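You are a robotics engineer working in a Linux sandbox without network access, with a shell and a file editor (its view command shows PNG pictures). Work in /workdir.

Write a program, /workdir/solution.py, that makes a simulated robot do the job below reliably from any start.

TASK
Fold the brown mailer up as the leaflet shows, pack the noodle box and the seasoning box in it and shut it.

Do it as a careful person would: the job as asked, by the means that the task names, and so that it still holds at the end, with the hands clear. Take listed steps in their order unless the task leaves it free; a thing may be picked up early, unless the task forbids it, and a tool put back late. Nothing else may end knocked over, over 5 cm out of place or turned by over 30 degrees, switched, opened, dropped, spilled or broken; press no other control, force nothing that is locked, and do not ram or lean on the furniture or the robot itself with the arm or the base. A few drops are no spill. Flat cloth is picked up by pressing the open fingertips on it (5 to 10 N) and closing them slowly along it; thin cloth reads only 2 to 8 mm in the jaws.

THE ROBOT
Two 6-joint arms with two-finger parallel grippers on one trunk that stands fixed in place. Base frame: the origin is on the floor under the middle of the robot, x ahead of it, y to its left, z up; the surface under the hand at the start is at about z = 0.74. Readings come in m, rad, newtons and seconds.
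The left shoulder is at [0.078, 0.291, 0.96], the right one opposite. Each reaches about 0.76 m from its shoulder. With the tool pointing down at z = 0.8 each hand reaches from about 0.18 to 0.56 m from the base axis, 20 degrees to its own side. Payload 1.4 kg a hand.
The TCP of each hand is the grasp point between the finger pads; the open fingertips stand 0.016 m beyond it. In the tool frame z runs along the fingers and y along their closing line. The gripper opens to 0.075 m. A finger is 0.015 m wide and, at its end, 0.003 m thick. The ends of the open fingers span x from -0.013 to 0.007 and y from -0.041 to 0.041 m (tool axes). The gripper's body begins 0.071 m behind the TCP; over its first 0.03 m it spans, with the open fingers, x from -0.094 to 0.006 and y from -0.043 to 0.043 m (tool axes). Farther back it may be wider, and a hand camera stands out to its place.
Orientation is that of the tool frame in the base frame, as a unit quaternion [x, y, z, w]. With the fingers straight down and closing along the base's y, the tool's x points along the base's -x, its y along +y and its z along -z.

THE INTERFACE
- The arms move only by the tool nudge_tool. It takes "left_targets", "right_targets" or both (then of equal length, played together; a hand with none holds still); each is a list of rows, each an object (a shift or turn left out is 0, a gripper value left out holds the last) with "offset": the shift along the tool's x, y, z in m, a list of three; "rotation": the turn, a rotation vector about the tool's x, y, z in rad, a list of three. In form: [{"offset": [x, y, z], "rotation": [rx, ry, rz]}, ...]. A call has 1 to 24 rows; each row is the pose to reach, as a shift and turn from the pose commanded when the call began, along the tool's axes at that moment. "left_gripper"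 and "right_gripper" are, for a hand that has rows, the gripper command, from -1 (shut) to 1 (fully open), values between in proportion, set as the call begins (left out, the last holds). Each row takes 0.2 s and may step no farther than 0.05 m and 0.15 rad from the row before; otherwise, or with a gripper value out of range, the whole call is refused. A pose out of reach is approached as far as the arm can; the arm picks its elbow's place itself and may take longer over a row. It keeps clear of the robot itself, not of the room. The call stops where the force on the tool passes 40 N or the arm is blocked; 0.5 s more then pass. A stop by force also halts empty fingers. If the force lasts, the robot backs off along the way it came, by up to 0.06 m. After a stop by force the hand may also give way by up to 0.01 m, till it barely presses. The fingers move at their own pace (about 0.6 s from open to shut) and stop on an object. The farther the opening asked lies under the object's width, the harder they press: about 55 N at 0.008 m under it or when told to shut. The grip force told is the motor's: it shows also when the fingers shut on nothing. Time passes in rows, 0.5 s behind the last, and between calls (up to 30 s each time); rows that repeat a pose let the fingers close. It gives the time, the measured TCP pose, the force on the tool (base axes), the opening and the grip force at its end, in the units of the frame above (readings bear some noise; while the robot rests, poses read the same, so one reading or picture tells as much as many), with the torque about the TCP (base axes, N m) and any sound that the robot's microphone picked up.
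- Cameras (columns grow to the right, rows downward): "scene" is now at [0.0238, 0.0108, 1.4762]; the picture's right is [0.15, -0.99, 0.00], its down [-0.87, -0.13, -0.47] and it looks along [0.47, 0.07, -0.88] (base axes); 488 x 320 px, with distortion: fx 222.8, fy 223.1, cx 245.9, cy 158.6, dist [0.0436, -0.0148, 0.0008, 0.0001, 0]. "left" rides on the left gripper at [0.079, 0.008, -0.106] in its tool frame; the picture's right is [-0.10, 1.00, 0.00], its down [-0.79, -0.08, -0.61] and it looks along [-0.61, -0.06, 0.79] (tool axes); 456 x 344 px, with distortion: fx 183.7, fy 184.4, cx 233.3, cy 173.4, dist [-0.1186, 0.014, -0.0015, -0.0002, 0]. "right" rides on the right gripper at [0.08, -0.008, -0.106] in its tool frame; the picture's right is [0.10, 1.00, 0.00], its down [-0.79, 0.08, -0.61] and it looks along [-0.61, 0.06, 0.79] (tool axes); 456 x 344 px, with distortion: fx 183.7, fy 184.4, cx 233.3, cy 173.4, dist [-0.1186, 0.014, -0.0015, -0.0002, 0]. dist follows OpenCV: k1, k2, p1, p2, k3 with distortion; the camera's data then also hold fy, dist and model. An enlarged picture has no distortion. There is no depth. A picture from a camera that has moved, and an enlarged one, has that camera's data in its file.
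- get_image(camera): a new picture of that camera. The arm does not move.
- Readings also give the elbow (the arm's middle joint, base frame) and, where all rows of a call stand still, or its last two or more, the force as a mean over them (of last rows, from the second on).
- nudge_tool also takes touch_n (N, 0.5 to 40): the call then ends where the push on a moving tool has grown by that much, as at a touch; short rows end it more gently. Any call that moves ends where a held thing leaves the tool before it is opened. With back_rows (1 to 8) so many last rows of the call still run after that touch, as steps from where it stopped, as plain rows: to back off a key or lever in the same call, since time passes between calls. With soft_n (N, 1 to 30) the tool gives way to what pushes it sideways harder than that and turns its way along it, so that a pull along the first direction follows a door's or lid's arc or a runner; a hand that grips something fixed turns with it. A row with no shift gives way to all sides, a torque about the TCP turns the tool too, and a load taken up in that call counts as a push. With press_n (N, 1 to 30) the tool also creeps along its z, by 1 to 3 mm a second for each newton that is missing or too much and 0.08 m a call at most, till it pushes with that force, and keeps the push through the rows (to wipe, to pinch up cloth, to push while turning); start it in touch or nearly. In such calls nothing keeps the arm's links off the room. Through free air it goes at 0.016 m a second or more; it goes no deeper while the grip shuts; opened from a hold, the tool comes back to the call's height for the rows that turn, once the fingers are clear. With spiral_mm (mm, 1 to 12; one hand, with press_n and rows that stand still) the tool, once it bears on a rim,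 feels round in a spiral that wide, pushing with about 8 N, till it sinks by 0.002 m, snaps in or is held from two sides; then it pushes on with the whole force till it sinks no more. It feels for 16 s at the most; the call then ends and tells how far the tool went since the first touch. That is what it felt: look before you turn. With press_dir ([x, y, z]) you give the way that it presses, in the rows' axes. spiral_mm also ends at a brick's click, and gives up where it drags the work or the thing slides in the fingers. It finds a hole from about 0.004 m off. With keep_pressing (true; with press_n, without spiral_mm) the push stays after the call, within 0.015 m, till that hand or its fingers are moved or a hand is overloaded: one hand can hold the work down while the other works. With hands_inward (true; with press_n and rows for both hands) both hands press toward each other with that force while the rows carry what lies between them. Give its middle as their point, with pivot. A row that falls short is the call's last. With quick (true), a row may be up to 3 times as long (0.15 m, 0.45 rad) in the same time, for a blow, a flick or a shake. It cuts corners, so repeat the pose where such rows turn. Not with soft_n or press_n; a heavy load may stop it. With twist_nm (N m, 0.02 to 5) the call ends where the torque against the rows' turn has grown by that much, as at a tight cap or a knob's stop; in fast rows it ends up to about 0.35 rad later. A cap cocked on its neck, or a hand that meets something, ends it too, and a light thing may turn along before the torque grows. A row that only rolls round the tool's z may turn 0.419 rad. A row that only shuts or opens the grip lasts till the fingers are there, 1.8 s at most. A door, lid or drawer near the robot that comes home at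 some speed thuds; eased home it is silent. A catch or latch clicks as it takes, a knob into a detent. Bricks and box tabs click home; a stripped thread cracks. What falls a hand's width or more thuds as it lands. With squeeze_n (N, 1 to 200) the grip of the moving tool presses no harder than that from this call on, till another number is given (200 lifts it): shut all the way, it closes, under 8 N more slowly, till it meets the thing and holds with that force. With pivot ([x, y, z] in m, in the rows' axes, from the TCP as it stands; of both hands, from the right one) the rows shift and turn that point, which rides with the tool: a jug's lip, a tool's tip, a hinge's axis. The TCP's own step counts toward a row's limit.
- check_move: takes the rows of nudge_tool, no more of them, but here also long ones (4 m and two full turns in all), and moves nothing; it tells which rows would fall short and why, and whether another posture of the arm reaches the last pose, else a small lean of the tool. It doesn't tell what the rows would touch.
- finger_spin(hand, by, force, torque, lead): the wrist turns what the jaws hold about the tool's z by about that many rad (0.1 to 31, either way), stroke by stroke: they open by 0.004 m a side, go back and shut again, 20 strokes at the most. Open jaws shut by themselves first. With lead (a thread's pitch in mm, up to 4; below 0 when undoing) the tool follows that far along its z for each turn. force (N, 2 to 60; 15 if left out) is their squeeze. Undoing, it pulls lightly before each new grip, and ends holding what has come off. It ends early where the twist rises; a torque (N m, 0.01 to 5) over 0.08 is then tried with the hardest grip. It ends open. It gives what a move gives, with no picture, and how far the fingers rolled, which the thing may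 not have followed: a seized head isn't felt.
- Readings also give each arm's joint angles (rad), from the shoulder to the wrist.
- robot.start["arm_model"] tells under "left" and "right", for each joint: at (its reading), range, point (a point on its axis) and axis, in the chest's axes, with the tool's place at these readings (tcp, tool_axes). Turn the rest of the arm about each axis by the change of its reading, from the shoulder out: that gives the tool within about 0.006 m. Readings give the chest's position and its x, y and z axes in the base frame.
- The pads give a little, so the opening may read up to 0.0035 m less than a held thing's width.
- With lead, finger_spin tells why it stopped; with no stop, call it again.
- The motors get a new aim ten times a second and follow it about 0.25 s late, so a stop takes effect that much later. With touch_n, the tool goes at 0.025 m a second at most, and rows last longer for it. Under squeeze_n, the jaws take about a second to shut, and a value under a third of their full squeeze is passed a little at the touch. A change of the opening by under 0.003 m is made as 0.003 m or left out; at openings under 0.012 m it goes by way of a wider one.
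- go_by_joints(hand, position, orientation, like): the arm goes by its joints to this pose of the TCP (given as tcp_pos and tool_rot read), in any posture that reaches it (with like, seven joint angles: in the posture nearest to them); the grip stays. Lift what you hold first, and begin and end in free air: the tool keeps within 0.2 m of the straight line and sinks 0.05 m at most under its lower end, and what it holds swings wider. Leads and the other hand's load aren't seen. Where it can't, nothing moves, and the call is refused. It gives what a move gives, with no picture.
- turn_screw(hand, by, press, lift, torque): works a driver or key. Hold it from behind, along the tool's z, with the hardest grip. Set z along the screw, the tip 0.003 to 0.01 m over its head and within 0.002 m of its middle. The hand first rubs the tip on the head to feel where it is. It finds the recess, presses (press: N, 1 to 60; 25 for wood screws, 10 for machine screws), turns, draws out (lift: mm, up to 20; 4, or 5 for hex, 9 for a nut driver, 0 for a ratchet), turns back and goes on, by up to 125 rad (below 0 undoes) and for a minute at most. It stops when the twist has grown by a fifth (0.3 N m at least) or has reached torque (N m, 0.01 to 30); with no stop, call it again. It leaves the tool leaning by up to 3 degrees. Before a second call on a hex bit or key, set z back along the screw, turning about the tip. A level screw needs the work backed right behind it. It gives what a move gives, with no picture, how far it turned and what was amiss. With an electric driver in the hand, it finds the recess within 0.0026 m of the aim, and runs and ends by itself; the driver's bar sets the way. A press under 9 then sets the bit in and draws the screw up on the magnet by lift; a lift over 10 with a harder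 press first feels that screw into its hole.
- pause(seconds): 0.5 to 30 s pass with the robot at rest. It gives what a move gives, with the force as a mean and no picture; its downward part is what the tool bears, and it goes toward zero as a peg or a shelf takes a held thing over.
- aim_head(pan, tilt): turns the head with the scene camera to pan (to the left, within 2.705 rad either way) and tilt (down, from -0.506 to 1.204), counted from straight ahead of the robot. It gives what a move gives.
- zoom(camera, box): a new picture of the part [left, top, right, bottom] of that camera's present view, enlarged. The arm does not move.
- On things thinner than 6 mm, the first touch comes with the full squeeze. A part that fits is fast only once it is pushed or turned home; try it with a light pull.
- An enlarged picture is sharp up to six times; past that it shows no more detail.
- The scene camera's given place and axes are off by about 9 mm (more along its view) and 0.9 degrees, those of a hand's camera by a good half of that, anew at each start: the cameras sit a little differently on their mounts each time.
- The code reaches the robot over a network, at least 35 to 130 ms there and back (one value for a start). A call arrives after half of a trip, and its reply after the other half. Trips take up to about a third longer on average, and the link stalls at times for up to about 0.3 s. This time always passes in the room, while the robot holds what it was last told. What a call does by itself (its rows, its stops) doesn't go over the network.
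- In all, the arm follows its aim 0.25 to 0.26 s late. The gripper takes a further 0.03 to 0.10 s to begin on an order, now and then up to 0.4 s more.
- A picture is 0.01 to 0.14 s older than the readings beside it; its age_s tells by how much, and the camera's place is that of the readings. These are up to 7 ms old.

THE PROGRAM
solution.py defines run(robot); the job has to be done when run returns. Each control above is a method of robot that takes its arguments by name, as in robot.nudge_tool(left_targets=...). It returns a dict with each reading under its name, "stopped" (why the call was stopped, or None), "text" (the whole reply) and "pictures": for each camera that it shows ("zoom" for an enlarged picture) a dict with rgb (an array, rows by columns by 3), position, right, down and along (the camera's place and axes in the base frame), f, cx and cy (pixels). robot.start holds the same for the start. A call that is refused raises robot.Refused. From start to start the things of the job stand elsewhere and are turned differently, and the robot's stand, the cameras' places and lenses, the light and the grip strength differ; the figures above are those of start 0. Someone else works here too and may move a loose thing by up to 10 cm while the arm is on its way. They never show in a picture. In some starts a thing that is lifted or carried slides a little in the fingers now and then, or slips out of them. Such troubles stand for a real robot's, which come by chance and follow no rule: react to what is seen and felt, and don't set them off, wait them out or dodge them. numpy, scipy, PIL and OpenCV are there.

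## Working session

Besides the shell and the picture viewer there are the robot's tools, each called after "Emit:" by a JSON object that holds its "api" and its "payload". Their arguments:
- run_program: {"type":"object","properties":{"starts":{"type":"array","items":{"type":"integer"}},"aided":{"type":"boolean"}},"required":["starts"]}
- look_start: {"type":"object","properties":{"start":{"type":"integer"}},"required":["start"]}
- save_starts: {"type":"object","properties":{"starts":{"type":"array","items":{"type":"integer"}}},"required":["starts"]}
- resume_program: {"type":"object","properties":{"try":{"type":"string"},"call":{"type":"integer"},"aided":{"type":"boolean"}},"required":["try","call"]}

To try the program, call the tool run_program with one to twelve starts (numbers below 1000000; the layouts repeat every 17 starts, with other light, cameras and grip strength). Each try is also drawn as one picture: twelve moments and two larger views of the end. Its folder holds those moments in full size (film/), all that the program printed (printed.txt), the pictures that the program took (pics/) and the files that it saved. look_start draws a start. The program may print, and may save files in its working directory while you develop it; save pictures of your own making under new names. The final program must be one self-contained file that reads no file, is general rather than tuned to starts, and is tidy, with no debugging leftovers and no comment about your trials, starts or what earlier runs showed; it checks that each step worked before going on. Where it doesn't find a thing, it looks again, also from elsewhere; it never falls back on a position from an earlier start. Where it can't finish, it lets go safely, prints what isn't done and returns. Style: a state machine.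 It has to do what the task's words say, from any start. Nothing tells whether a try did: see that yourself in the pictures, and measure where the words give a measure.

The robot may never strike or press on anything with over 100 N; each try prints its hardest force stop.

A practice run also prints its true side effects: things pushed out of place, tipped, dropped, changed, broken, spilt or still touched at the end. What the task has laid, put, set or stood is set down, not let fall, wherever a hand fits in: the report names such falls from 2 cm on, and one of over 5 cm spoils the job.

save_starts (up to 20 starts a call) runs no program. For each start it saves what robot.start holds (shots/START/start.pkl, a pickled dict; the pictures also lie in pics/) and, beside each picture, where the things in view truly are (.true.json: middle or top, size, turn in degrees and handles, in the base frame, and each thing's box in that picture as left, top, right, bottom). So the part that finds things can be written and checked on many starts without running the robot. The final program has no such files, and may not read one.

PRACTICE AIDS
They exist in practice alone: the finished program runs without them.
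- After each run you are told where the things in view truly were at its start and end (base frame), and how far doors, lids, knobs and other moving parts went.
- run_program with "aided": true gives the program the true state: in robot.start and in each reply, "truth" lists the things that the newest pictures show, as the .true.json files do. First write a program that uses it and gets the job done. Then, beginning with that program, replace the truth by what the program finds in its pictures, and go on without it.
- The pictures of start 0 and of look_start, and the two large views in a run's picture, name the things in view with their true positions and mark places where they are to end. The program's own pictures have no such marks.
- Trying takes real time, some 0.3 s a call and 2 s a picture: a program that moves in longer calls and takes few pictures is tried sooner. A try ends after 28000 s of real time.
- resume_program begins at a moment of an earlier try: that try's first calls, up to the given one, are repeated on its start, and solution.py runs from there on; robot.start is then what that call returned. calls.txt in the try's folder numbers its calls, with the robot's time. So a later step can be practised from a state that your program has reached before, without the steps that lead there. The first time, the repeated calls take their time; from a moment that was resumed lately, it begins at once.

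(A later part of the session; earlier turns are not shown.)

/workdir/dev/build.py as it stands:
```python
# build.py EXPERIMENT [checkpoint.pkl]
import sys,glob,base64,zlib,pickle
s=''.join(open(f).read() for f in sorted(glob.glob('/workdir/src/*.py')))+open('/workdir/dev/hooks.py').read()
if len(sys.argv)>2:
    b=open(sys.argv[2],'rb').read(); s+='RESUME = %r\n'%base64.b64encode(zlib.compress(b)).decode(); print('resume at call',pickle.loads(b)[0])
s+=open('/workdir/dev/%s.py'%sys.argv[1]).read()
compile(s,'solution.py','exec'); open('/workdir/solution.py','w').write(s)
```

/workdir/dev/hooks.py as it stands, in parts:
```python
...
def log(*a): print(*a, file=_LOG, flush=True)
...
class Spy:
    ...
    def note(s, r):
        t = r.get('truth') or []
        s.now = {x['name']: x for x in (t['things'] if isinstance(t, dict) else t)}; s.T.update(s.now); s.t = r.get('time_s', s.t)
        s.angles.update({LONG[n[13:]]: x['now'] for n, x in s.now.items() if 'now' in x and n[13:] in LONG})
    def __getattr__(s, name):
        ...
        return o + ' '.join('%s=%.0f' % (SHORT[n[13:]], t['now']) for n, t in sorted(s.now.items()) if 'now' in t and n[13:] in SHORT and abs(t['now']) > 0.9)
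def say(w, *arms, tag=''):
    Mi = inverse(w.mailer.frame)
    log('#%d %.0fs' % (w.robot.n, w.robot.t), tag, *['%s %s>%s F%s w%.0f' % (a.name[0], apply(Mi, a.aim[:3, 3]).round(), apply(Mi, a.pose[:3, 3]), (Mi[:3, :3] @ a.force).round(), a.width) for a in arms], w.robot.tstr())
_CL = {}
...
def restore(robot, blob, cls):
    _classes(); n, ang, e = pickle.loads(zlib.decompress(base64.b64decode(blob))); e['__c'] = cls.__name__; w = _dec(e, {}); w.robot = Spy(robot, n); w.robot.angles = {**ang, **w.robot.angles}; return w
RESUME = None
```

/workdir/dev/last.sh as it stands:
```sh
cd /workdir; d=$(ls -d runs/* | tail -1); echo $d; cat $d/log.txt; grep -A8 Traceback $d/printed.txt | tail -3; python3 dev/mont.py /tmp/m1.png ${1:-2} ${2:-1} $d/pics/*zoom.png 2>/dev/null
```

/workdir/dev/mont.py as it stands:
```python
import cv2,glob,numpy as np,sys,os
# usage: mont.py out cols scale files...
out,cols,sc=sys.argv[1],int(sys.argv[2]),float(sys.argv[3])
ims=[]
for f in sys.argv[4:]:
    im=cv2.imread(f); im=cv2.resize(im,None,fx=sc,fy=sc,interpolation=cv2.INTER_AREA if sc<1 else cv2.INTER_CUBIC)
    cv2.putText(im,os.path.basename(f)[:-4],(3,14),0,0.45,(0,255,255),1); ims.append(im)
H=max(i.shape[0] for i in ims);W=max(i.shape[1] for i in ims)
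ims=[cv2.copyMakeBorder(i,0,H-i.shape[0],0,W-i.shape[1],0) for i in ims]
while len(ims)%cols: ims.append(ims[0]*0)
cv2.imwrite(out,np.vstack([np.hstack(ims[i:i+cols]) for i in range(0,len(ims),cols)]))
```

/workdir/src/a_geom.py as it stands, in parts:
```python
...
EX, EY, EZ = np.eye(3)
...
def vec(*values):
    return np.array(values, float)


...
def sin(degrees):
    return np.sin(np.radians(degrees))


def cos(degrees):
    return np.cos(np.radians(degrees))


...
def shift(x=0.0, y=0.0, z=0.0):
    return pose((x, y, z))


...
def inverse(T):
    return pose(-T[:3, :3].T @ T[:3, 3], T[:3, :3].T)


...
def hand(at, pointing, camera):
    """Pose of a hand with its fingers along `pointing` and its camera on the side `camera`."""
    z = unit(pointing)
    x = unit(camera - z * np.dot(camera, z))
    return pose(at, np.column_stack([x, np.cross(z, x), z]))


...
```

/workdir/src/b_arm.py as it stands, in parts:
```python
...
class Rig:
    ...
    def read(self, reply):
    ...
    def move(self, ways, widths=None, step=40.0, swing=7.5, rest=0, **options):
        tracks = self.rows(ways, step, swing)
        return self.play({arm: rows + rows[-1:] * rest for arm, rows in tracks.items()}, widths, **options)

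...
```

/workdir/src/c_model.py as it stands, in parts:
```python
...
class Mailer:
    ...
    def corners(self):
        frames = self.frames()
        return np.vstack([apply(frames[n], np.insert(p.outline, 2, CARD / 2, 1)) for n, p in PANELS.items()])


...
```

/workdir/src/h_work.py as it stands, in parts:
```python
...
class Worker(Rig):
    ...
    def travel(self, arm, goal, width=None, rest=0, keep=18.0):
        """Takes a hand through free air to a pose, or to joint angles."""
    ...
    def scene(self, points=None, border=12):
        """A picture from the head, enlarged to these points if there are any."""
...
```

Emit:
{"api": "run_program", "payload": {"starts": [0,1,3,4,10,14], "aided": true}}

```text
start 0: the program ran to its end; ended at 220 s after 115 calls; force stops 0; side effects: none; picture: runs/020_start0/film.png
truly, at the start (base frame, m): brown mailer middle [0.408, -0.043, 0.741], turned -27.0 degrees; noodle box middle [0.5, 0.472, 0.751], turned 47.0 degrees; brown mailer inside top [0.41, -0.039, 0.743], turned -27.0 degrees; seasoning box middle [0.326, -0.277, 0.749], turned 115.0 degrees; brown mailer front wall middle [0.367, -0.123, 0.741], turned to 0.0 degrees (shut 90.0, open 0.0); brown mailer left front ear middle [0.26, -0.066, 0.741], turned to -0.0 degrees (shut 90.0, open 0.0); brown mailer left outer wall middle [0.293, 0.017, 0.741], turned to -0.0 degrees (shut 90.0, open 0.0); brown mailer left back ear middle [0.342, 0.092, 0.741], turned to 0.0 degrees (shut 90.0, open 0.0); brown mailer left lid wing middle [0.393, 0.168, 0.741], turned to 0.0 degrees (shut 90.0, open 0.0); brown mailer left wall top middle [0.262, 0.033, 0.741], turned to -0.0 degrees (shut 90.0, open 0.0); brown mailer left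 inner wall middle [0.231, 0.049, 0.741], turned to -0.0 degrees (shut 90.0, open 0.0); brown mailer right front ear middle [0.475, -0.178, 0.741], turned to -0.0 degrees (shut 90.0, open 0.0); brown mailer back wall middle [0.45, 0.038, 0.741], turned to -0.0 degrees (shut 90.0, open 0.0); brown mailer right outer wall middle [0.524, -0.103, 0.741], turned to -0.0 degrees (shut 90.0, open 0.0); brown mailer lid middle [0.491, 0.117, 0.741], turned to -0.0 degrees (shut 90.0, open 0.0); brown mailer right wall top middle [0.554, -0.119, 0.741], turned to 0.0 degrees (shut 90.0, open 0.0)
truly, at the end (base frame, m): brown mailer middle [0.395, 0.0, 0.742], turned -2.0 degrees; noodle box middle [0.464, 0.47, 0.751], turned 1.0 degrees; brown mailer inside top [0.395, 0.004, 0.743], turned -2.0 degrees; seasoning box middle [0.32, -0.453, 0.749], turned 180.0 degrees
truly, parts that move: brown mailer front wall turns from 90 (shut) to 0 (open) degrees: 0 at the start, 0 to 0.1 on the way, 0 at the end; brown mailer left front ear turns from 90 (shut) to 0 (open) degrees: -0 at the start, -0 to 0.5 on the way, 0 at the end; brown mailer left outer wall turns from 90 (shut) to 0 (open) degrees: -0 at the start, -0 to 0.1 on the way, 0.1 at the end; brown mailer left back ear turns from 90 (shut) to 0 (open) degrees: 0 at the start, 0 to 0.3 on the way, 0.3 at the end; brown mailer left lid wing turns from 90 (shut) to 0 (open) degrees: 0 at the start, 0 to 0.3 on the way, 0 at the end; brown mailer left wall top turns from 90 (shut) to 0 (open) degrees: -0 at the start, -0 to -0 on the way, -0 at the end; brown mailer left inner wall turns from 90 (shut) to 0 (open) degrees: -0 at the start, -0 to -0 on the way, -0 at the end; brown mailer right front ear turns from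 90 (shut) to 0 (open) degrees: -0 at the start, -0 to 0.1 on the way, 0.1 at the end

start 1: the program ran to its end; ended at 232 s after 117 calls; force stops 0; side effects: none; picture: runs/020_start1/film.png
truly, at the start (base frame, m): brown mailer middle [0.476, -0.102, 0.741], turned -154.0 degrees; noodle box middle [0.371, 0.34, 0.751], turned 82.0 degrees; brown mailer inside top [0.478, -0.106, 0.743], turned -154.0 degrees; seasoning box middle [0.447, -0.473, 0.749], turned -58.0 degrees; brown mailer right back ear middle [0.407, -0.236, 0.741], turned to 0.0 degrees (shut 90.0, open 0.0); brown mailer right inner wall middle [0.297, -0.19, 0.741], turned to 0.0 degrees (shut 90.0, open 0.0); brown mailer right wall top middle [0.328, -0.175, 0.741], turned to -0.0 degrees (shut 90.0, open 0.0); brown mailer right outer wall middle [0.359, -0.16, 0.741], turned to -0.0 degrees (shut 90.0, open 0.0); brown mailer right lid wing middle [0.456, -0.313, 0.741], turned to 0.0 degrees (shut 90.0, open 0.0); brown mailer right front ear middle [0.328, -0.076, 0.741], turned to -0.0 degrees (shut 90.0, open 0.0); brown mailer back wall middle [0.516, -0.184, 0.741], turned to -0.0 degrees (shut 90.0, open 0.0); brown mailer lid middle [0.555, -0.263, 0.741], turned to -0.0 degrees (shut 90.0, open 0.0); brown mailer tuck flap middle [0.593, -0.34, 0.741], turned to -0.0 degrees (shut 90.0, open 0.0); brown mailer front wall middle [0.436, -0.022, 0.741], turned to 0.0 degrees (shut 90.0, open 0.0); brown mailer left back ear middle [0.624, -0.129, 0.741], turned to 0.0 degrees (shut 90.0, open 0.0); brown mailer left lid wing middle [0.654, -0.215, 0.741], turned to 0.0 degrees (shut 90.0, open 0.0)
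truly, at the end (base frame, m): brown mailer middle [0.378, -0.006, 0.742], turned -177.0 degrees; noodle box middle [0.379, 0.472, 0.751], turned 0.0 degrees; brown mailer inside top [0.379, -0.01, 0.743], turned -177.0 degrees; seasoning box middle [0.447, -0.473, 0.749], turned -58.0 degrees
truly, parts that move: brown mailer right back ear turns from 90 (shut) to 0 (open) degrees: 0 at the start, 0 to 0 on the way, 0 at the end; brown mailer right inner wall turns from 90 (shut) to 0 (open) degrees: 0 at the start, 0 to 0 on the way, -0 at the end; brown mailer right wall top turns from 90 (shut) to 0 (open) degrees: -0 at the start, -0 to -0 on the way, -0 at the end; brown mailer right outer wall turns from 90 (shut) to 0 (open) degrees: -0 at the start, -0.6 to 0.1 on the way, -0.6 at the end; brown mailer right lid wing turns from 90 (shut) to 0 (open) degrees: 0 at the start, 0 to 0.1 on the way, 0.1 at the end; brown mailer right front ear turns from 90 (shut) to 0 (open) degrees: -0 at the start, -0 to -0 on the way, -0 at the end; brown mailer back wall turns from 90 (shut) to 0 (open) degrees: -0 at the start, -0 to -0 on the way, -0 at the end; brown mailer lid turns from 90 (shut) to 0 (open) degrees: -0 at the start, -0 to -0 on the way, 0 at the end

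start 3: the program ran to its end; ended at 298 s after 153 calls; force stops 0; side effects: none; picture: runs/020_start3/film.png
truly, at the start (base frame, m): brown mailer middle [0.329, -0.082, 0.741], turned -34.0 degrees; noodle box middle [0.351, 0.305, 0.751], turned -41.0 degrees; brown mailer inside top [0.332, -0.079, 0.743], turned -34.0 degrees; seasoning box middle [0.267, -0.331, 0.749], turned -11.0 degrees; brown mailer right front ear middle [0.38, -0.224, 0.741], turned to -0.0 degrees (shut 90.0, open 0.0); brown mailer front wall middle [0.279, -0.157, 0.741], turned to 0.0 degrees (shut 90.0, open 0.0); brown mailer right outer wall middle [0.437, -0.155, 0.741], turned to -0.0 degrees (shut 90.0, open 0.0); brown mailer right wall top middle [0.466, -0.175, 0.741], turned to 0.0 degrees (shut 90.0, open 0.0); brown mailer left back ear middle [0.279, 0.06, 0.741], turned to 0.0 degrees (shut 90.0, open 0.0); brown mailer right inner wall middle [0.494, -0.194, 0.741], turned to 0.0 degrees (shut 90.0, open 0.0); brown mailer left outer wall middle [0.222, -0.009, 0.741], turned to -0.0 degrees (shut 90.0, open 0.0); brown mailer left wall top middle [0.193, 0.01, 0.741], turned to -0.0 degrees (shut 90.0, open 0.0); brown mailer left lid wing middle [0.339, 0.129, 0.741], turned to 0.0 degrees (shut 90.0, open 0.0); brown mailer left inner wall middle [0.165, 0.03, 0.741], turned to -0.0 degrees (shut 90.0, open 0.0); brown mailer right back ear middle [0.48, -0.076, 0.741], turned to 0.0 degrees (shut 90.0, open 0.0); brown mailer back wall middle [0.38, -0.007, 0.741], turned to -0.0 degrees (shut 90.0, open 0.0)
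truly, at the end (base frame, m): brown mailer middle [0.406, -0.006, 0.742], turned -4.0 degrees; noodle box middle [0.345, 0.469, 0.751], turned -1.0 degrees; brown mailer inside top [0.406, -0.002, 0.743], turned -4.0 degrees; seasoning box middle [0.344, -0.449, 0.749], turned -1.0 degrees
truly, parts that move: brown mailer right front ear turns from 90 (shut) to 0 (open) degrees: -0 at the start, -0 to 0.1 on the way, 0.1 at the end; brown mailer front wall turns from 90 (shut) to 0 (open) degrees: 0 at the start, 0 to 0.2 on the way, 0 at the end; brown mailer right outer wall turns from 90 (shut) to 0 (open) degrees: -0 at the start, -0 to -0 on the way, -0 at the end; brown mailer right wall top turns from 90 (shut) to 0 (open) degrees: 0 at the start, 0 to 0 on the way, 0 at the end; brown mailer left back ear turns from 90 (shut) to 0 (open) degrees: 0 at the start, 0 to 0.1 on the way, 0.1 at the end; brown mailer right inner wall turns from 90 (shut) to 0 (open) degrees: 0 at the start, 0 to 0 on the way, 0 at the end; brown mailer left outer wall turns from 90 (shut) to 0 (open) degrees: -0 at the start, -0 to 0.1 on the way, 0 at the end; brown mailer left wall top turns from 90 (shut) to 0 (open) degrees: -0 at the start, -0 to -0 on the way, 0 at the end

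start 4: the program ran to its end; ended at 229 s after 115 calls; force stops 0; side effects: none; picture: runs/020_start4/film.png
truly, at the start (base frame, m): brown mailer middle [0.534, 0.195, 0.741], turned 151.0 degrees; noodle box middle [0.497, 0.489, 0.751], turned -53.0 degrees; brown mailer inside top [0.532, 0.192, 0.743], turned 151.0 degrees; seasoning box middle [0.611, -0.274, 0.749], turned -111.0 degrees; brown mailer right lid wing middle [0.35, 0.091, 0.741], turned to 0.0 degrees (shut 90.0, open 0.0); brown mailer right inner wall middle [0.359, 0.291, 0.741], turned to -0.0 degrees (shut 90.0, open 0.0); brown mailer tuck flap middle [0.406, -0.037, 0.741], turned to -0.0 degrees (shut 90.0, open 0.0); brown mailer right wall top middle [0.389, 0.275, 0.741], turned to -0.0 degrees (shut 90.0, open 0.0); brown mailer right back ear middle [0.384, 0.176, 0.741], turned to 0.0 degrees (shut 90.0, open 0.0); brown mailer right outer wall middle [0.42, 0.258, 0.741], turned to -0.0 degrees (shut 90.0, open 0.0); brown mailer lid middle [0.447, 0.038, 0.741], turned to -0.0 degrees (shut 90.0, open 0.0); brown mailer right front ear middle [0.47, 0.332, 0.741], turned to -0.0 degrees (shut 90.0, open 0.0); brown mailer back wall middle [0.49, 0.116, 0.741], turned to -0.0 degrees (shut 90.0, open 0.0); brown mailer left lid wing middle [0.543, -0.016, 0.741], turned to 0.0 degrees (shut 90.0, open 0.0); brown mailer front wall middle [0.577, 0.274, 0.741], turned to 0.0 degrees (shut 90.0, open 0.0); brown mailer left back ear middle [0.597, 0.059, 0.741], turned to 0.0 degrees (shut 90.0, open 0.0)
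truly, at the end (base frame, m): brown mailer middle [0.402, 0.0, 0.742], turned 177.0 degrees; noodle box middle [0.497, 0.489, 0.751], turned -53.0 degrees; brown mailer inside top [0.402, -0.004, 0.743], turned 177.0 degrees; seasoning box middle [0.516, -0.486, 0.749], turned -121.0 degrees
truly, parts that move: brown mailer right lid wing turns from 90 (shut) to 0 (open) degrees: 0 at the start, 0 to 0.1 on the way, 0.1 at the end; brown mailer right inner wall turns from 90 (shut) to 0 (open) degrees: -0 at the start, -0 to -0 on the way, -0 at the end; brown mailer tuck flap turns from 90 (shut) to 0 (open) degrees: -0 at the start, -0 to 0.1 on the way, 0.1 at the end; brown mailer right wall top turns from 90 (shut) to 0 (open) degrees: -0 at the start, -0 to -0 on the way, -0 at the end; brown mailer right back ear turns from 90 (shut) to 0 (open) degrees: 0 at the start, 0 to 0.1 on the way, 0.1 at the end; brown mailer right outer wall turns from 90 (shut) to 0 (open) degrees: -0 at the start, -0.5 to -0 on the way, -0.5 at the end; brown mailer lid turns from 90 (shut) to 0 (open) degrees: -0 at the start, -0 to -0 on the way, 0 at the end; brown mailer right front ear turns from 90 (shut) to 0 (open) degrees: -0 at the start, -0 to 0.2 on the way, 0.2 at the end

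start 10: the program ran to its end; ended at 236 s after 123 calls; force stops 0; side effects: none; picture: runs/020_start10/film.png
truly, at the start (base frame, m): brown mailer middle [0.329, 0.057, 0.741], turned -78.0 degrees; noodle box middle [0.385, 0.446, 0.751], turned 109.0 degrees; brown mailer inside top [0.333, 0.058, 0.743], turned -78.0 degrees; seasoning box middle [0.288, -0.23, 0.749], turned 1.0 degrees; brown mailer right outer wall middle [0.355, -0.07, 0.741], turned to -0.0 degrees (shut 90.0, open 0.0); brown mailer right wall top middle [0.362, -0.104, 0.741], turned to 0.0 degrees (shut 90.0, open 0.0); brown mailer left back ear middle [0.392, 0.194, 0.741], turned to 0.0 degrees (shut 90.0, open 0.0); brown mailer right front ear middle [0.266, -0.079, 0.741], turned to -0.0 degrees (shut 90.0, open 0.0); brown mailer left wall top middle [0.296, 0.219, 0.741], turned to 0.0 degrees (shut 90.0, open 0.0); brown mailer left outer wall middle [0.303, 0.185, 0.741], turned to -0.0 degrees (shut 90.0, open 0.0); brown mailer left inner wall middle [0.289, 0.252, 0.741], turned to 0.0 degrees (shut 90.0, open 0.0); brown mailer right inner wall middle [0.369, -0.138, 0.741], turned to 0.0 degrees (shut 90.0, open 0.0); brown mailer right back ear middle [0.441, -0.044, 0.741], turned to 0.0 degrees (shut 90.0, open 0.0); brown mailer left lid wing middle [0.484, 0.201, 0.741], turned to 0.0 degrees (shut 90.0, open 0.0); brown mailer front wall middle [0.241, 0.039, 0.741], turned to 0.0 degrees (shut 90.0, open 0.0); brown mailer left front ear middle [0.218, 0.158, 0.741], turned to -0.0 degrees (shut 90.0, open 0.0)
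truly, at the end (base frame, m): brown mailer middle [0.391, 0.0, 0.742], turned -2.0 degrees; noodle box middle [0.398, 0.47, 0.751], turned 179.0 degrees; brown mailer inside top [0.392, 0.004, 0.743], turned -2.0 degrees; seasoning box middle [0.303, -0.45, 0.749], turned -1.0 degrees
truly, parts that move: brown mailer right outer wall turns from 90 (shut) to 0 (open) degrees: -0 at the start, -0.1 to -0 on the way, -0 at the end; brown mailer right wall top turns from 90 (shut) to 0 (open) degrees: 0 at the start, 0 to 0.3 on the way, 0.3 at the end; brown mailer left back ear turns from 90 (shut) to 0 (open) degrees: 0 at the start, 0 to 0.3 on the way, 0.3 at the end; brown mailer right front ear turns from 90 (shut) to 0 (open) degrees: -0 at the start, -0 to 0.1 on the way, 0 at the end; brown mailer left wall top turns from 90 (shut) to 0 (open) degrees: 0 at the start, 0 to 0 on the way, -0 at the end; brown mailer left outer wall turns from 90 (shut) to 0 (open) degrees: -0 at the start, -0 to -0 on the way, 0 at the end; brown mailer left inner wall turns from 90 (shut) to 0 (open) degrees: 0 at the start, 0 to 0 on the way, 0 at the end; brown mailer right inner wall turns from 90 (shut) to 0 (open) degrees: 0 at the start, 0 to 0 on the way, 0 at the end

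start 14: the program ran to its end; ended at 207 s after 108 calls; force stops 0; side effects: none; picture: runs/020_start14/film.png
truly, at the start (base frame, m): brown mailer middle [0.418, 0.219, 0.741], turned 57.0 degrees; noodle box middle [0.36, 0.563, 0.751], turned -179.0 degrees; brown mailer inside top [0.414, 0.221, 0.743], turned 57.0 degrees; seasoning box middle [0.478, -0.186, 0.749], turned -96.0 degrees; brown mailer right lid wing middle [0.328, 0.41, 0.741], turned to 0.0 degrees (shut 90.0, open 0.0); brown mailer tuck flap middle [0.197, 0.365, 0.741], turned to -0.0 degrees (shut 90.0, open 0.0); brown mailer lid middle [0.268, 0.318, 0.741], turned to -0.0 degrees (shut 90.0, open 0.0); brown mailer right back ear middle [0.41, 0.369, 0.741], turned to 0.0 degrees (shut 90.0, open 0.0); brown mailer back wall middle [0.342, 0.269, 0.741], turned to -0.0 degrees (shut 90.0, open 0.0)
truly, at the end (base frame, m): brown mailer middle [0.402, 0.01, 0.742], turned 3.0 degrees; noodle box middle [0.36, 0.563, 0.751], turned -179.0 degrees; brown mailer inside top [0.401, 0.014, 0.743], turned 3.0 degrees; seasoning box middle [0.471, -0.444, 0.749], turned -179.0 degrees
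truly, parts that move: brown mailer right lid wing turns from 90 (shut) to 0 (open) degrees: 0 at the start, 0 to 0.2 on the way, 0.2 at the end; brown mailer tuck flap turns from 90 (shut) to 0 (open) degrees: -0 at the start, -0 to 0.1 on the way, 0.1 at the end; brown mailer lid turns from 90 (shut) to 0 (open) degrees: -0 at the start, -0 to -0 on the way, -0 at the end; brown mailer right back ear turns from 90 (shut) to 0 (open) degrees: 0 at the start, 0 to 0.1 on the way, 0.1 at the end; brown mailer back wall turns from 90 (shut) to 0 (open) degrees: -0 at the start, -0 to -0 on the way, -0 at the end; brown mailer right outer wall turns from 90 (shut) to 0 (open) degrees: -0 at the start, -0 to -0 on the way, 0 at the end; brown mailer right wall top turns from 90 (shut) to 0 (open) degrees: 0 at the start, 0 to 0 on the way, 0 at the end; brown mailer right inner wall turns from 90 (shut) to 0 (open) degrees: 0 at the start, 0 to 0 on the way, 0 at the end
```

```bash
cd /workdir; cat > dev/x3.py <<'E'
def run(robot):
  w=restore(robot,RESUME,Mover)
  try:
    M=w.mailer.frame; near=-np.sign(M[0,0])*EX
    A,B=(w.right,w.left) if M[0,0]>0 else (w.left,w.right)
    def H(at,pointing,camera=near): return M@hand(vec(*at),vec(*pointing),camera)
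    X0=-30*near[0]
    hold=lambda z: H((X0,0,z),(0,-sin(40),-cos(40)))
    W=30
    def lifter(y,z,lean=10,W=W):
        across=vec(0,cos(lean),sin(lean))
        return H(vec(X0,y,z)+across*W/2,(0,sin(lean),-cos(lean)))
    w.travel(B,hold(40),0); w.move({B:[hold(10),hold(-10)]},step=8,rest=2); say(w,B,tag='hold')
    w.travel(A,lifter(-133,35),W); w.move({A:[lifter(-133,8),lifter(-133,-1)]},step=8,rest=2); say(w,A,B,tag='down')
    w.move({A:[lifter(-106,0)]},step=6,rest=2); say(w,A,B,tag='edge')
    for phi in (5,10,20,30,40):
        w.move({A:[lifter(-59-47*cos(phi),1+(62-5)*sin(phi))]},step=5,rest=1); say(w,A,B,tag='phi%d'%phi)
    for y in (-85,-75):
        w.move({A:[lifter(y,36)]},step=6,rest=1); say(w,A,B,tag='y%d'%y)
    w.scene(w.mailer.corners())
    w.move({A:[lifter(-125,22)]},step=8,rest=2); say(w,A,B,tag='back')
    for y in (-62,-52,-42,-34):
        w.move({A:[lifter(-100,36),lifter(y,36)]},step=8,rest=2); say(w,A,B,tag='y%d'%y)
        w.scene(w.mailer.corners())
        w.move({A:[lifter(y-48,33,W=50)]},{A:50},step=8,rest=2); say(w,A,B,tag='back')
    w.robot.pause(seconds=10); say(w,A,B,tag='wait')
  except Exception: log(traceback.format_exc())
E
python3 dev/build.py x3 runs/020_start0/ck_flat.pkl; tail -5 runs/020_start0/calls.txt | cut -c1-150; grep stroke runs/020_start*/log.txt | cut -c10-150
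```

```text
resume at call 115
111 213.8 s nudge_tool
112 213.9 s get_image
113 218.7 s nudge_tool
114 219.8 s zoom
115 219.9 s zoom
start0/log.txt:stroke ['left', 'right'] [397.5  12.5] 6.8578736308597765 [395.5   3.2] -5.389216921055138
start0/log.txt:stroke ['left', 'right'] [401.1  -0.7] 1.3473042302637834 [398.4   0.6] -2.125267264774818
start1/log.txt:stroke ['right'] [345.   17.7] -153.39758070397875 [383.9 -22.7] -152.7447842403786
start1/log.txt:stroke ['left', 'right'] [404.3   3.6] 173.18619606009466 [372.6  -6.1] -172.33621326507014
start1/log.txt:stroke ['left', 'right'] [406.8   1.4] 178.08405331626753 [384.3  -8.6] -175.3734818747381
start1/log.txt:stroke ['left', 'right'] [403.9   2.1] 178.84337046868453 [388.3  -6.6] -176.4607835546242
start10/log.txt:stroke ['left', 'right'] [386.4   0.3] -14.725474383410537 [370.    5.3] -26.362700509248935
start10/log.txt:stroke ['left', 'right'] [407.7   0.6] 6.590675127312221 [386.4  -6.6] -3.496596254678301
start10/log.txt:stroke ['left', 'right'] [403.4   1.7] 0.8741490636695753 [397.2  -3.1] -1.6409559620813745
start14/log.txt:stroke ['left'] [446.4 -19.4] 55.719235811567636 [432.9  81.5] 54.218250890438874
start14/log.txt:stroke ['left', 'right'] [417.   -8.4] 25.17275934198948 [430.4  13.9] 35.93559086430594
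start14/log.txt:stroke ['left', 'right'] [379.3   0.1] -8.9838977160765 [393.7   0.6] 2.1372788086437366
start3/log.txt:stroke ['left'] [378.   33.2] -34.13078765311846 [359.7  -4.3] -30.981866012503684
start3/log.txt:stroke ['left', 'right'] [410.4   3.8] 7.745466503125917 [380.8 -11.9] -8.792751795789343
start3/log.txt:stroke ['left', 'right'] [404.8   3.2] 2.1981879489473353 [387.2  -9.2] -6.724038363325726
start3/log.txt:stroke ['left', 'right'] [403.2   2.4] 1.6810095908314326 [391.9  -7.1] -5.14930427879174
start3/log.txt:stroke ['left', 'right'] [402.    1.8] 1.2873260696979365 [393.4  -6.2] -4.537880913091409
start3/log.txt:stroke ['left', 'right'] [401.6   1.6] 1.1344702282728525 [394.6  -5.6] -4.099951834556689
start3/log.txt:stroke ['left', 'right'] [401.4   1.4] 1.0249879586391741 [395.9  -4.9] -3.638515642721805
start4/log.txt:stroke ['left'] [403.2 -58.5] 151.28457692328226 [447.   42.2] 152.45571353873856
start4/log.txt:stroke ['left', 'right'] [398.3 -12.3] 177.04882645057913 [404.5   1.8] 165.70753202681928
start4/log.txt:stroke ['left', 'right'] [398.8  -1. ] -176.42688300670483 [401.6   2.5] 174.9147345064494
start4/log.txt:stroke ['left', 'right'] [399.6  -0.7] -178.72868362661237 [400.7   2. ] 177.1335644901336
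```

Emit:
{"api": "resume_program", "payload": {"try": "020_start0", "call": 115, "aided": true}}

```text
start 0: the program ran to its end; ended at 278 s after 27 calls; force stops 0; side effects: kit box is still touched; picture: runs/021_start0/film.png
truly, at the start (base frame, m): brown mailer middle [0.408, -0.043, 0.741], turned -27.0 degrees; noodle box middle [0.5, 0.472, 0.751], turned 47.0 degrees; brown mailer inside top [0.41, -0.039, 0.743], turned -27.0 degrees; seasoning box middle [0.326, -0.277, 0.749], turned 115.0 degrees; brown mailer front wall middle [0.367, -0.123, 0.741], turned to 0.0 degrees (shut 90.0, open 0.0); brown mailer left front ear middle [0.26, -0.066, 0.741], turned to -0.0 degrees (shut 90.0, open 0.0); brown mailer left outer wall middle [0.293, 0.017, 0.741], turned to -0.0 degrees (shut 90.0, open 0.0); brown mailer left back ear middle [0.342, 0.092, 0.741], turned to 0.0 degrees (shut 90.0, open 0.0); brown mailer left lid wing middle [0.393, 0.168, 0.741], turned to 0.0 degrees (shut 90.0, open 0.0); brown mailer left wall top middle [0.262, 0.033, 0.741], turned to -0.0 degrees (shut 90.0, open 0.0); brown mailer left inner wall middle [0.231, 0.049, 0.741], turned to -0.0 degrees (shut 90.0, open 0.0); brown mailer right front ear middle [0.475, -0.178, 0.741], turned to -0.0 degrees (shut 90.0, open 0.0); brown mailer back wall middle [0.45, 0.038, 0.741], turned to -0.0 degrees (shut 90.0, open 0.0); brown mailer right outer wall middle [0.524, -0.103, 0.741], turned to -0.0 degrees (shut 90.0, open 0.0); brown mailer lid middle [0.491, 0.117, 0.741], turned to -0.0 degrees (shut 90.0, open 0.0); brown mailer right wall top middle [0.554, -0.119, 0.741], turned to 0.0 degrees (shut 90.0, open 0.0)
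truly, at the end (base frame, m): brown mailer middle [0.395, -0.006, 0.741], turned -2.0 degrees; noodle box middle [0.464, 0.47, 0.751], turned 1.0 degrees; brown mailer inside top [0.395, -0.002, 0.743], turned -2.0 degrees; seasoning box middle [0.32, -0.453, 0.749], turned 180.0 degrees; brown mailer front wall middle [0.392, -0.096, 0.742], turned to 0.5 degrees (shut 90.0, open 0.0); brown mailer back wall middle [0.399, 0.085, 0.741], turned to 0.0 degrees (shut 90.0, open 0.0); brown mailer right outer wall middle [0.525, -0.011, 0.742], turned to 0.0 degrees (shut 90.0, open 0.0); brown mailer right front ear middle [0.513, -0.1, 0.742], turned to 0.1 degrees (shut 90.0, open 0.0); brown mailer right wall top middle [0.56, -0.013, 0.742], turned to -0.0 degrees (shut 90.0, open 0.0); brown mailer left front ear middle [0.271, -0.09, 0.742], turned to 0.0 degrees (shut 90.0, open 0.0); brown mailer left outer wall middle [0.265, -0.001, 0.742], turned to 0.0 degrees (shut 90.0, open 0.0); brown mailer left back ear middle [0.278, 0.088, 0.742], turned to 0.2 degrees (shut 90.0, open 0.0); brown mailer lid middle [0.402, 0.173, 0.741], turned to -0.0 degrees (shut 90.0, open 0.0); brown mailer right inner wall middle [0.594, -0.014, 0.742], turned to 0.0 degrees (shut 90.0, open 0.0); brown mailer right lid wing middle [0.513, 0.17, 0.742], turned to 0.2 degrees (shut 90.0, open 0.0); brown mailer left wall top middle [0.23, 0.001, 0.742], turned to -0.1 degrees (shut 90.0, open 0.0)
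truly, parts that move: brown mailer front wall turns from 90 (shut) to 0 (open) degrees: 0 at the start, 0 to 3.9 on the way, 0.5 at the end; brown mailer left front ear turns from 90 (shut) to 0 (open) degrees: -0 at the start, -0 to 0.5 on the way, 0 at the end; brown mailer left outer wall turns from 90 (shut) to 0 (open) degrees: -0 at the start, -0 to 0.1 on the way, 0 at the end; brown mailer left back ear turns from 90 (shut) to 0 (open) degrees: 0 at the start, 0 to 0.3 on the way, 0.2 at the end; brown mailer left lid wing turns from 90 (shut) to 0 (open) degrees: 0 at the start, 0 to 0.3 on the way, 0 at the end; brown mailer left wall top turns from 90 (shut) to 0 (open) degrees: -0 at the start, -0.1 to -0 on the way, -0.1 at the end; brown mailer left inner wall turns from 90 (shut) to 0 (open) degrees: -0 at the start, -0 to -0 on the way, -0 at the end; brown mailer right front ear turns from 90 (shut) to 0 (open) degrees: -0 at the start, -0 to 0.1 on the way, 0.1 at the end
```

```bash
cd /workdir; bash dev/last.sh 3 0.8
```

```text
runs/021_start0
#117 228s hold l [ 30.   0. -10.]>[28.  -3.7  2. ] F[-4.  5. 11.] w0 M[395, -5, 741] y-2.0 t0 
#119 234s down r [  30. -118.    2.]>[  29.9 -119.3    3.6] F[0. 1. 2.] w30 l [ 30.   0. -10.]>[28.1 -4.3  2. ] F[-1.  3.  9.] w0 M[395, -5, 741] y-2.0 t0 
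#120 236s edge r [ 30. -91.   3.]>[  28.8 -106.9    1.6] F[-6. -9.  2.] w31 l [ 30.   0. -10.]>[28.1 -4.3  2. ] F[-1.  5.  9.] w0 M[395, -5, 741] y-2.0 t0 
#121 237s phi5 r [ 30. -91.   9.]>[  29.1 -106.6    3.2] F[-1. -7. -2.] w31 l [ 30.   0. -10.]>[28.1 -4.3  2.1] F[-1.  3. 10.] w0 M[395, -5, 741] y-2.0 t0 F=1
#122 238s phi10 r [ 30. -91.  14.]>[  29.  -106.3    7. ] F[ 2. -5. -4.] w31 l [ 30.   0. -10.]>[28.1 -4.3  2.1] F[-2.  4. 10.] w0 M[395, -5, 741] y-2.0 t0 F=4
#123 240s phi20 r [ 30. -88.  23.]>[ 29.3 -91.1  18.9] F[ 1.  0. -2.] w30 l [ 30.   0. -10.]>[28.1 -4.3  2.1] F[-2.  4. 10.] w0 M[395, -5, 741] y-2.0 t0 
#124 241s phi30 r [ 30. -85.  32.]>[ 29.5 -86.9  28.2] F[ 1. -0. -2.] w30 l [ 30.   0. -10.]>[28.3 -4.4  2.1] F[-1.  3.  9.] w0 M[395, -5, 741] y-2.0 t0 
#125 242s phi40 r [ 30. -80.  40.]>[ 29.8 -82.1  36. ] F[ 1. -0. -3.] w30 l [ 30.   0. -10.]>[28.3 -4.4  2.1] F[-1.  3. 10.] w0 M[395, -5, 741] y-2.0 t0 
#126 243s y-85 r [ 30. -70.  39.]>[ 31.8 -70.8  39. ] F[-6. -3.  1.] w30 l [ 30.   0. -10.]>[28.3 -4.4  2.1] F[-0.  4. 10.] w0 M[395, -5, 741] y-2.0 t0 
#127 244s y-75 r [ 30. -60.  39.]>[ 31.8 -60.4  39.2] F[-6. -3.  1.] w30 l [ 30.   0. -10.]>[28.3 -4.4  2.1] F[-0.  4. 10.] w0 M[395, -5, 741] y-2.0 t0 
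#129 247s back r [  30. -110.   25.]>[  28.4 -112.    22.3] F[ 5.  2. -3.] w30 l [ 30.   0. -10.]>[28.4 -4.5  2.1] F[-1.  3. 10.] w0 M[395, -5, 741] y-2.0 t0 
#130 250s y-62 r [ 30. -47.  39.]>[ 32.4 -45.4  39.9] F[-6. -3.  1.] w30 l [ 30.   0. -10.]>[28.4 -4.5  2.1] F[-1.  3.  9.] w0 M[395, -5, 741] y-2.0 t0 
#132 252s back r [ 30. -85.  37.]>[ 27.5 -85.9  34.8] F[ 6.  2. -1.] w50 l [ 30.   0. -10.]>[28.4 -4.7  2.1] F[-0.  5.  9.] w0 M[395, -6, 741] y-2.0 t0 
#133 255s y-52 r [ 30. -37.  39.]>[ 30.8 -36.6  39.3] F[-5. -4.  0.] w50 l [ 30.   0. -10.]>[28.4 -4.7  2.1] F[-1.  4. 10.] w0 M[395, -6, 741] y-2.0 t0 
#135 257s back r [ 30. -75.  37.]>[ 27.5 -75.9  34.7] F[ 4.  2. -2.] w50 l [ 30.   0. -10.]>[28.4 -4.8  2.1] F[-0.  3. 10.] w0 M[395, -6, 741] y-2.0 t0 
#136 260s y-42 r [ 30. -27.  39.]>[ 29.8 -27.2  40.1] F[-6. -4.  1.] w50 l [ 30.   0. -10.]>[28.4 -4.8  2.1] F[-1.  3.  8.] w0 M[395, -6, 741] y-2.0 t0 
#138 262s back r [ 30. -65.  37.]>[ 26.4 -65.9  34.8] F[ 5.  3. -1.] w50 l [ 30.   0. -10.]>[28.4 -4.7  2.1] F[-0.  3.  9.] w0 M[395, -6, 741] y-2.0 t0 
#139 266s y-34 r [ 30. -19.  39.]>[ 31.4 -18.   40. ] F[-7. -4.  1.] w50 l [ 30.   0. -10.]>[28.4 -4.8  2.1] F[-1.  2.  8.] w0 M[395, -6, 741] y-2.0 t0 
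#141 268s back r [ 30. -57.  37.]>[ 27.  -58.4  35.1] F[ 6.  3. -1.] w50 l [ 30.   0. -10.]>[28.4 -4.9  2.1] F[-0.  3.  9.] w0 M[395, -6, 741] y-2.0 t0 
#142 278s wait r [ 30. -57.  37.]>[ 27.  -58.4  35.1] F[ 6.  3. -1.] w50 l [ 30.   0. -10.]>[28.4 -4.9  2.1] F[-0.  3.  9.] w0 M[395, -6, 741] y-2.0 t0 
```

```bash
cd /workdir; python3 - <<'E'
s=open('dev/x3.py').read()
a=s.index("    w.travel(B,hold(40)"); b=s.index("    for y in (-62")
s=s[:a]+'''    w.travel(B,hold(40),0); w.move({B:[hold(10),hold(0),shift(y=0)@hold(-25)]},step=8,rest=2); say(w,B,tag='hold')
    w.travel(A,lifter(-137,35,4),W); w.move({A:[lifter(-137,8,4),lifter(-137,-2,4)]},step=8,rest=2); say(w,A,B,tag='down')
    w.move({A:[lifter(-110,-1,4),lifter(-90,-1,4)]},step=6,rest=1); say(w,A,B,tag='edge')
    y0=-4
    def arc(phi): return lifter(y0-59-62*cos(phi)+34*cos(phi)+8*sin(phi),62*sin(phi)-7*sin(phi)+3,4)
    for phi in (15,30,45):
        w.move({A:[arc(phi-10),arc(phi-5),arc(phi)]},step=8,rest=0); say(w,A,B,tag='phi%d'%phi)
    w.scene(w.mailer.corners())
    w.move({A:[lifter(-135,40)]},step=12,rest=2); say(w,A,B,tag='back')
    w.scene(w.mailer.corners())
    w.move({A:[lifter(-135,8),lifter(-112,8),lifter(-100,30)]},step=12,rest=2); say(w,A,B,tag='under')
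'''+s[b:].replace("(-62,-52,-42,-34)","(-62,-48,-38)")
open('dev/x3.py','w').write(s)
E
python3 dev/build.py x3 runs/020_start0/ck_flat.pkl
```

```text
resume at call 115
```

Emit:
{"api": "resume_program", "payload": {"try": "020_start0", "call": 115, "aided": true}}

```text
start 0: the program ran to its end; ended at 271 s after 22 calls; force stops 0; side effects: kit box is still touched; picture: runs/022_start0/film.png
truly, at the start (base frame, m): brown mailer middle [0.408, -0.043, 0.741], turned -27.0 degrees; noodle box middle [0.5, 0.472, 0.751], turned 47.0 degrees; brown mailer inside top [0.41, -0.039, 0.743], turned -27.0 degrees; seasoning box middle [0.326, -0.277, 0.749], turned 115.0 degrees; brown mailer front wall middle [0.367, -0.123, 0.741], turned to 0.0 degrees (shut 90.0, open 0.0); brown mailer left front ear middle [0.26, -0.066, 0.741], turned to -0.0 degrees (shut 90.0, open 0.0); brown mailer left outer wall middle [0.293, 0.017, 0.741], turned to -0.0 degrees (shut 90.0, open 0.0); brown mailer left back ear middle [0.342, 0.092, 0.741], turned to 0.0 degrees (shut 90.0, open 0.0); brown mailer left lid wing middle [0.393, 0.168, 0.741], turned to 0.0 degrees (shut 90.0, open 0.0); brown mailer left wall top middle [0.262, 0.033, 0.741], turned to -0.0 degrees (shut 90.0, open 0.0); brown mailer left inner wall middle [0.231, 0.049, 0.741], turned to -0.0 degrees (shut 90.0, open 0.0); brown mailer right front ear middle [0.475, -0.178, 0.741], turned to -0.0 degrees (shut 90.0, open 0.0); brown mailer back wall middle [0.45, 0.038, 0.741], turned to -0.0 degrees (shut 90.0, open 0.0); brown mailer right outer wall middle [0.524, -0.103, 0.741], turned to -0.0 degrees (shut 90.0, open 0.0); brown mailer lid middle [0.491, 0.117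, 0.741], turned to -0.0 degrees (shut 90.0, open 0.0); brown mailer right wall top middle [0.554, -0.119, 0.741], turned to 0.0 degrees (shut 90.0, open 0.0)
truly, at the end (base frame, m): brown mailer middle [0.395, -0.013, 0.741], turned -2.0 degrees; noodle box middle [0.464, 0.47, 0.751], turned 1.0 degrees; brown mailer inside top [0.395, -0.009, 0.743], turned -2.0 degrees; brown mailer front wall middle [0.391, -0.103, 0.741], turned to 0.0 degrees (shut 90.0, open 0.0); brown mailer back wall middle [0.399, 0.078, 0.742], turned to 0.1 degrees (shut 90.0, open 0.0); brown mailer right outer wall middle [0.525, -0.018, 0.742], turned to 0.2 degrees (shut 90.0, open 0.0); brown mailer right front ear middle [0.512, -0.107, 0.742], turned to 0.1 degrees (shut 90.0, open 0.0); brown mailer right wall top middle [0.56, -0.02, 0.742], turned to -0.0 degrees (shut 90.0, open 0.0); brown mailer left front ear middle [0.27, -0.097, 0.742], turned to 0.1 degrees (shut 90.0, open 0.0); brown mailer left outer wall middle [0.265, -0.008, 0.742], turned to 0.2 degrees (shut 90.0, open 0.0); brown mailer left back ear middle [0.278, 0.081, 0.742], turned to 0.2 degrees (shut 90.0, open 0.0); brown mailer lid middle [0.402, 0.166, 0.742], turned to -0.1 degrees (shut 90.0, open 0.0); brown mailer right inner wall middle [0.594, -0.021, 0.742], turned to 0.0 degrees (shut 90.0, open 0.0); brown mailer right lid wing middle [0.513, 0.163, 0.742], turned to 0.2 degrees (shut 90.0, open 0.0); brown mailer left wall top middle [0.23, -0.006, 0.742], turned to -0.1 degrees (shut 90.0, open 0.0); brown mailer left lid wing middle [0.292, 0.172, 0.742], turned to 0.0 degrees (shut 90.0, open 0.0)
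truly, parts that move: brown mailer front wall turns from 90 (shut) to 0 (open) degrees: 0 at the start, 0 to 0.2 on the way, 0 at the end; brown mailer left front ear turns from 90 (shut) to 0 (open) degrees: -0 at the start, -0 to 0.1 on the way, 0.1 at the end; brown mailer left outer wall turns from 90 (shut) to 0 (open) degrees: -0 at the start, -0 to 0.2 on the way, 0.2 at the end; brown mailer left back ear turns from 90 (shut) to 0 (open) degrees: 0 at the start, 0 to 0.3 on the way, 0.2 at the end; brown mailer left lid wing turns from 90 (shut) to 0 (open) degrees: 0 at the start, 0 to 0 on the way, 0 at the end; brown mailer left wall top turns from 90 (shut) to 0 (open) degrees: -0 at the start, -0.1 to -0 on the way, -0.1 at the end; brown mailer left inner wall turns from 90 (shut) to 0 (open) degrees: -0 at the start, -0 to -0 on the way, -0 at the end; brown mailer right front ear turns from 90 (shut) to 0 (open) degrees: -0 at the start, -0 to 0.1 on the way, 0.1 at the end
```

```bash
cd /workdir; bash dev/last.sh 3 0.8
```

```text
runs/022_start0
#117 228s hold l [ 30.  -0. -25.]>[ 27.9 -11.4   0.2] F[-3.  8. 19.] w0 M[395, -11, 741] y-2.0 t0 
#119 235s down r [  30. -122.   -1.]>[  30.3 -122.6    1.2] F[-0.  0.  2.] w30 l [ 30.  -0. -25.]>[ 27.9 -11.9   0.3] F[-1.  6. 18.] w0 M[395, -12, 741] y-2.0 t0 
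#120 237s edge r [ 30. -75.   0.]>[ 28.7 -83.7   1.9] F[-6. -6.  4.] w30 l [ 30.  -0. -25.]>[ 28.1 -11.9   0.2] F[-1.  7. 18.] w0 M[395, -12, 741] y-2.0 t0 
#121 239s phi15 r [ 30. -73.  18.]>[ 30.5 -74.9  14. ] F[ 1. -1. -3.] w30 l [ 30.  -0. -25.]>[ 28.  -11.9   0.3] F[-2.  6. 18.] w0 M[395, -12, 741] y-2.0 t0 
#122 240s phi30 r [ 30. -68.  32.]>[ 30.8 -70.7  27.8] F[-0.  0. -2.] w30 l [ 30.  -0. -25.]>[ 28.  -12.    0.3] F[-1.  7. 17.] w0 M[395, -12, 741] y-2.0 t0 
#123 241s phi45 r [ 30. -62.  43.]>[ 30.7 -63.8  38.7] F[ 1. -0. -3.] w30 l [ 30.  -0. -25.]>[ 28.1 -12.    0.3] F[-1.  7. 17.] w0 M[395, -12, 741] y-2.0 t0 
#125 243s back r [  30. -120.   43.]>[  27.7 -121.3   39.7] F[ 5.  3. -1.] w30 l [ 30.  -0. -25.]>[ 28.1 -12.1   0.3] F[-2.  7. 17.] w0 M[395, -12, 741] y-2.0 t0 
#127 246s under r [ 30. -85.  33.]>[ 29.3 -85.8  29.8] F[ 1. -0. -4.] w30 l [ 30.  -0. -25.]>[ 28.1 -12.3   0.3] F[-1.  6. 18.] w0 M[395, -12, 741] y-2.0 t0 
#128 248s y-62 r [ 30. -47.  39.]>[ 31.6 -47.   39.7] F[-5. -3.  1.] w30 l [ 30.  -0. -25.]>[ 28.1 -12.3   0.3] F[-1.  6. 18.] w0 M[395, -12, 741] y-2.0 t0 
#130 251s back r [ 30. -85.  37.]>[ 26.7 -86.7  34.5] F[ 3.  2. -1.] w50 l [ 30.  -0. -25.]>[ 28.1 -12.4   0.3] F[-1.  7. 17.] w0 M[395, -12, 741] y-2.0 t0 
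#131 253s y-48 r [ 30. -33.  39.]>[ 30.4 -32.5  39.8] F[-7. -4.  0.] w50 l [ 30.  -0. -25.]>[ 28.1 -12.5   0.3] F[-1.  7. 18.] w0 M[395, -12, 741] y-2.0 t0 
#133 256s back r [ 30. -71.  37.]>[ 27.4 -71.2  34.6] F[ 6.  4. -2.] w50 l [ 30.  -0. -25.]>[ 28.1 -12.5   0.3] F[-1.  7. 18.] w0 M[395, -13, 741] y-2.0 t0 
#134 259s y-38 r [ 30. -23.  39.]>[ 29.9 -21.9  40.3] F[-7. -4.  2.] w50 l [ 30.  -0. -25.]>[ 28.  -12.5   0.6] F[-1.  6. 17.] w0 M[395, -13, 741] y-2.0 t0 
#136 261s back r [ 30. -61.  37.]>[ 26.5 -62.   35.5] F[ 5.  4. -1.] w50 l [ 30.  -0. -25.]>[ 28.  -12.6   0.6] F[-1.  7. 17.] w0 M[395, -13, 741] y-2.0 t0 
#137 271s wait r [ 30. -61.  37.]>[ 26.5 -62.   35.5] F[ 5.  4. -1.] w50 l [ 30.  -0. -25.]>[ 28.  -12.6   0.6] F[-1.  7. 17.] w0 M[395, -13, 741] y-2.0 t0 
```

```bash
cd /workdir; python3 - <<'E'
s=open('dev/hooks.py').read()
s=s.replace("        t = r.get('truth') or []\n","        t = r.get('truth') or []\n        if 'left_moment' in r: s.last = r\n")
s=s.replace("def say(w, *arms, tag=''):\n","def say(w, *arms, tag=''):\n    for a in arms: pickle.dump((a.name, tag, a.aimed, a.joints, a.force, np.array(w.robot.last[a.name + '_moment'])), open('rec.pkl', 'ab'))\n")
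open('dev/hooks.py','w').write(s)
s=open('dev/x3.py').read()
s=s.replace("shift(y=0)@hold(-25)","hold(-25)@inverse(hold(0))@M@shift(y=11.5)@inverse(M)@hold(0)")
s=s.replace("y0=-4","y0=0").replace("-137","-134")
open('dev/x3.py','w').write(s)
E
python3 dev/build.py x3 runs/020_start0/ck_flat.pkl
```

```text
resume at call 115
```

Emit:
{"api": "resume_program", "payload": {"try": "020_start0", "call": 115, "aided": true}}

```text
start 0: the program ran to its end; ended at 272 s after 22 calls; force stops 0; side effects: kit box is still touched; picture: runs/023_start0/film.png
truly, at the start (base frame, m): brown mailer middle [0.408, -0.043, 0.741], turned -27.0 degrees; noodle box middle [0.5, 0.472, 0.751], turned 47.0 degrees; brown mailer inside top [0.41, -0.039, 0.743], turned -27.0 degrees; seasoning box middle [0.326, -0.277, 0.749], turned 115.0 degrees; brown mailer front wall middle [0.367, -0.123, 0.741], turned to 0.0 degrees (shut 90.0, open 0.0); brown mailer left front ear middle [0.26, -0.066, 0.741], turned to -0.0 degrees (shut 90.0, open 0.0); brown mailer left outer wall middle [0.293, 0.017, 0.741], turned to -0.0 degrees (shut 90.0, open 0.0); brown mailer left back ear middle [0.342, 0.092, 0.741], turned to 0.0 degrees (shut 90.0, open 0.0); brown mailer left lid wing middle [0.393, 0.168, 0.741], turned to 0.0 degrees (shut 90.0, open 0.0); brown mailer left wall top middle [0.262, 0.033, 0.741], turned to -0.0 degrees (shut 90.0, open 0.0); brown mailer left inner wall middle [0.231, 0.049, 0.741], turned to -0.0 degrees (shut 90.0, open 0.0); brown mailer right front ear middle [0.475, -0.178, 0.741], turned to -0.0 degrees (shut 90.0, open 0.0); brown mailer back wall middle [0.45, 0.038, 0.741], turned to -0.0 degrees (shut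 90.0, open 0.0); brown mailer right outer wall middle [0.524, -0.103, 0.741], turned to -0.0 degrees (shut 90.0, open 0.0); brown mailer lid middle [0.491, 0.117, 0.741], turned to -0.0 degrees (shut 90.0, open 0.0); brown mailer right wall top middle [0.554, -0.119, 0.741], turned to 0.0 degrees (shut 90.0, open 0.0)
truly, at the end (base frame, m): brown mailer middle [0.395, -0.002, 0.741], turned -2.0 degrees; noodle box middle [0.464, 0.47, 0.751], turned 1.0 degrees; brown mailer inside top [0.395, 0.002, 0.743], turned -2.0 degrees; brown mailer front wall middle [0.392, -0.093, 0.741], turned to 0.0 degrees (shut 90.0, open 0.0); brown mailer back wall middle [0.399, 0.088, 0.741], turned to 0.0 degrees (shut 90.0, open 0.0); brown mailer right outer wall middle [0.525, -0.008, 0.742], turned to 0.1 degrees (shut 90.0, open 0.0); brown mailer right front ear middle [0.513, -0.096, 0.742], turned to 0.1 degrees (shut 90.0, open 0.0); brown mailer right wall top middle [0.56, -0.009, 0.742], turned to -0.0 degrees (shut 90.0, open 0.0); brown mailer left front ear middle [0.271, -0.087, 0.742], turned to 0.0 degrees (shut 90.0, open 0.0); brown mailer left outer wall middle [0.265, 0.003, 0.741], turned to 0.0 degrees (shut 90.0, open 0.0); brown mailer left back ear middle [0.278, 0.092, 0.742], turned to 0.2 degrees (shut 90.0, open 0.0); brown mailer lid middle [0.402, 0.177, 0.742], turned to -0.0 degrees (shut 90.0, open 0.0); brown mailer right inner wall middle [0.594, -0.01, 0.742], turned to 0.0 degrees (shut 90.0, open 0.0); brown mailer right lid wing middle [0.513, 0.173, 0.742], turned to 0.2 degrees (shut 90.0, open 0.0); brown mailer left wall top middle [0.23, 0.004, 0.742], turned to -0.1 degrees (shut 90.0, open 0.0); brown mailer left lid wing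 middle [0.292, 0.182, 0.742], turned to -0.0 degrees (shut 90.0, open 0.0)
truly, parts that move: brown mailer front wall turns from 90 (shut) to 0 (open) degrees: 0 at the start, 0 to 0.1 on the way, 0 at the end; brown mailer left front ear turns from 90 (shut) to 0 (open) degrees: -0 at the start, -0 to -0 on the way, 0 at the end; brown mailer left outer wall turns from 90 (shut) to 0 (open) degrees: -0 at the start, -0 to 0.1 on the way, 0 at the end; brown mailer left back ear turns from 90 (shut) to 0 (open) degrees: 0 at the start, 0 to 0.3 on the way, 0.2 at the end; brown mailer left lid wing turns from 90 (shut) to 0 (open) degrees: 0 at the start, 0 to 0 on the way, -0 at the end; brown mailer left wall top turns from 90 (shut) to 0 (open) degrees: -0 at the start, -0.1 to -0 on the way, -0.1 at the end; brown mailer left inner wall turns from 90 (shut) to 0 (open) degrees: -0 at the start, -0 to -0 on the way, -0 at the end; brown mailer right front ear turns from 90 (shut) to 0 (open) degrees: -0 at the start, -0 to 0.1 on the way, 0.1 at the end
```

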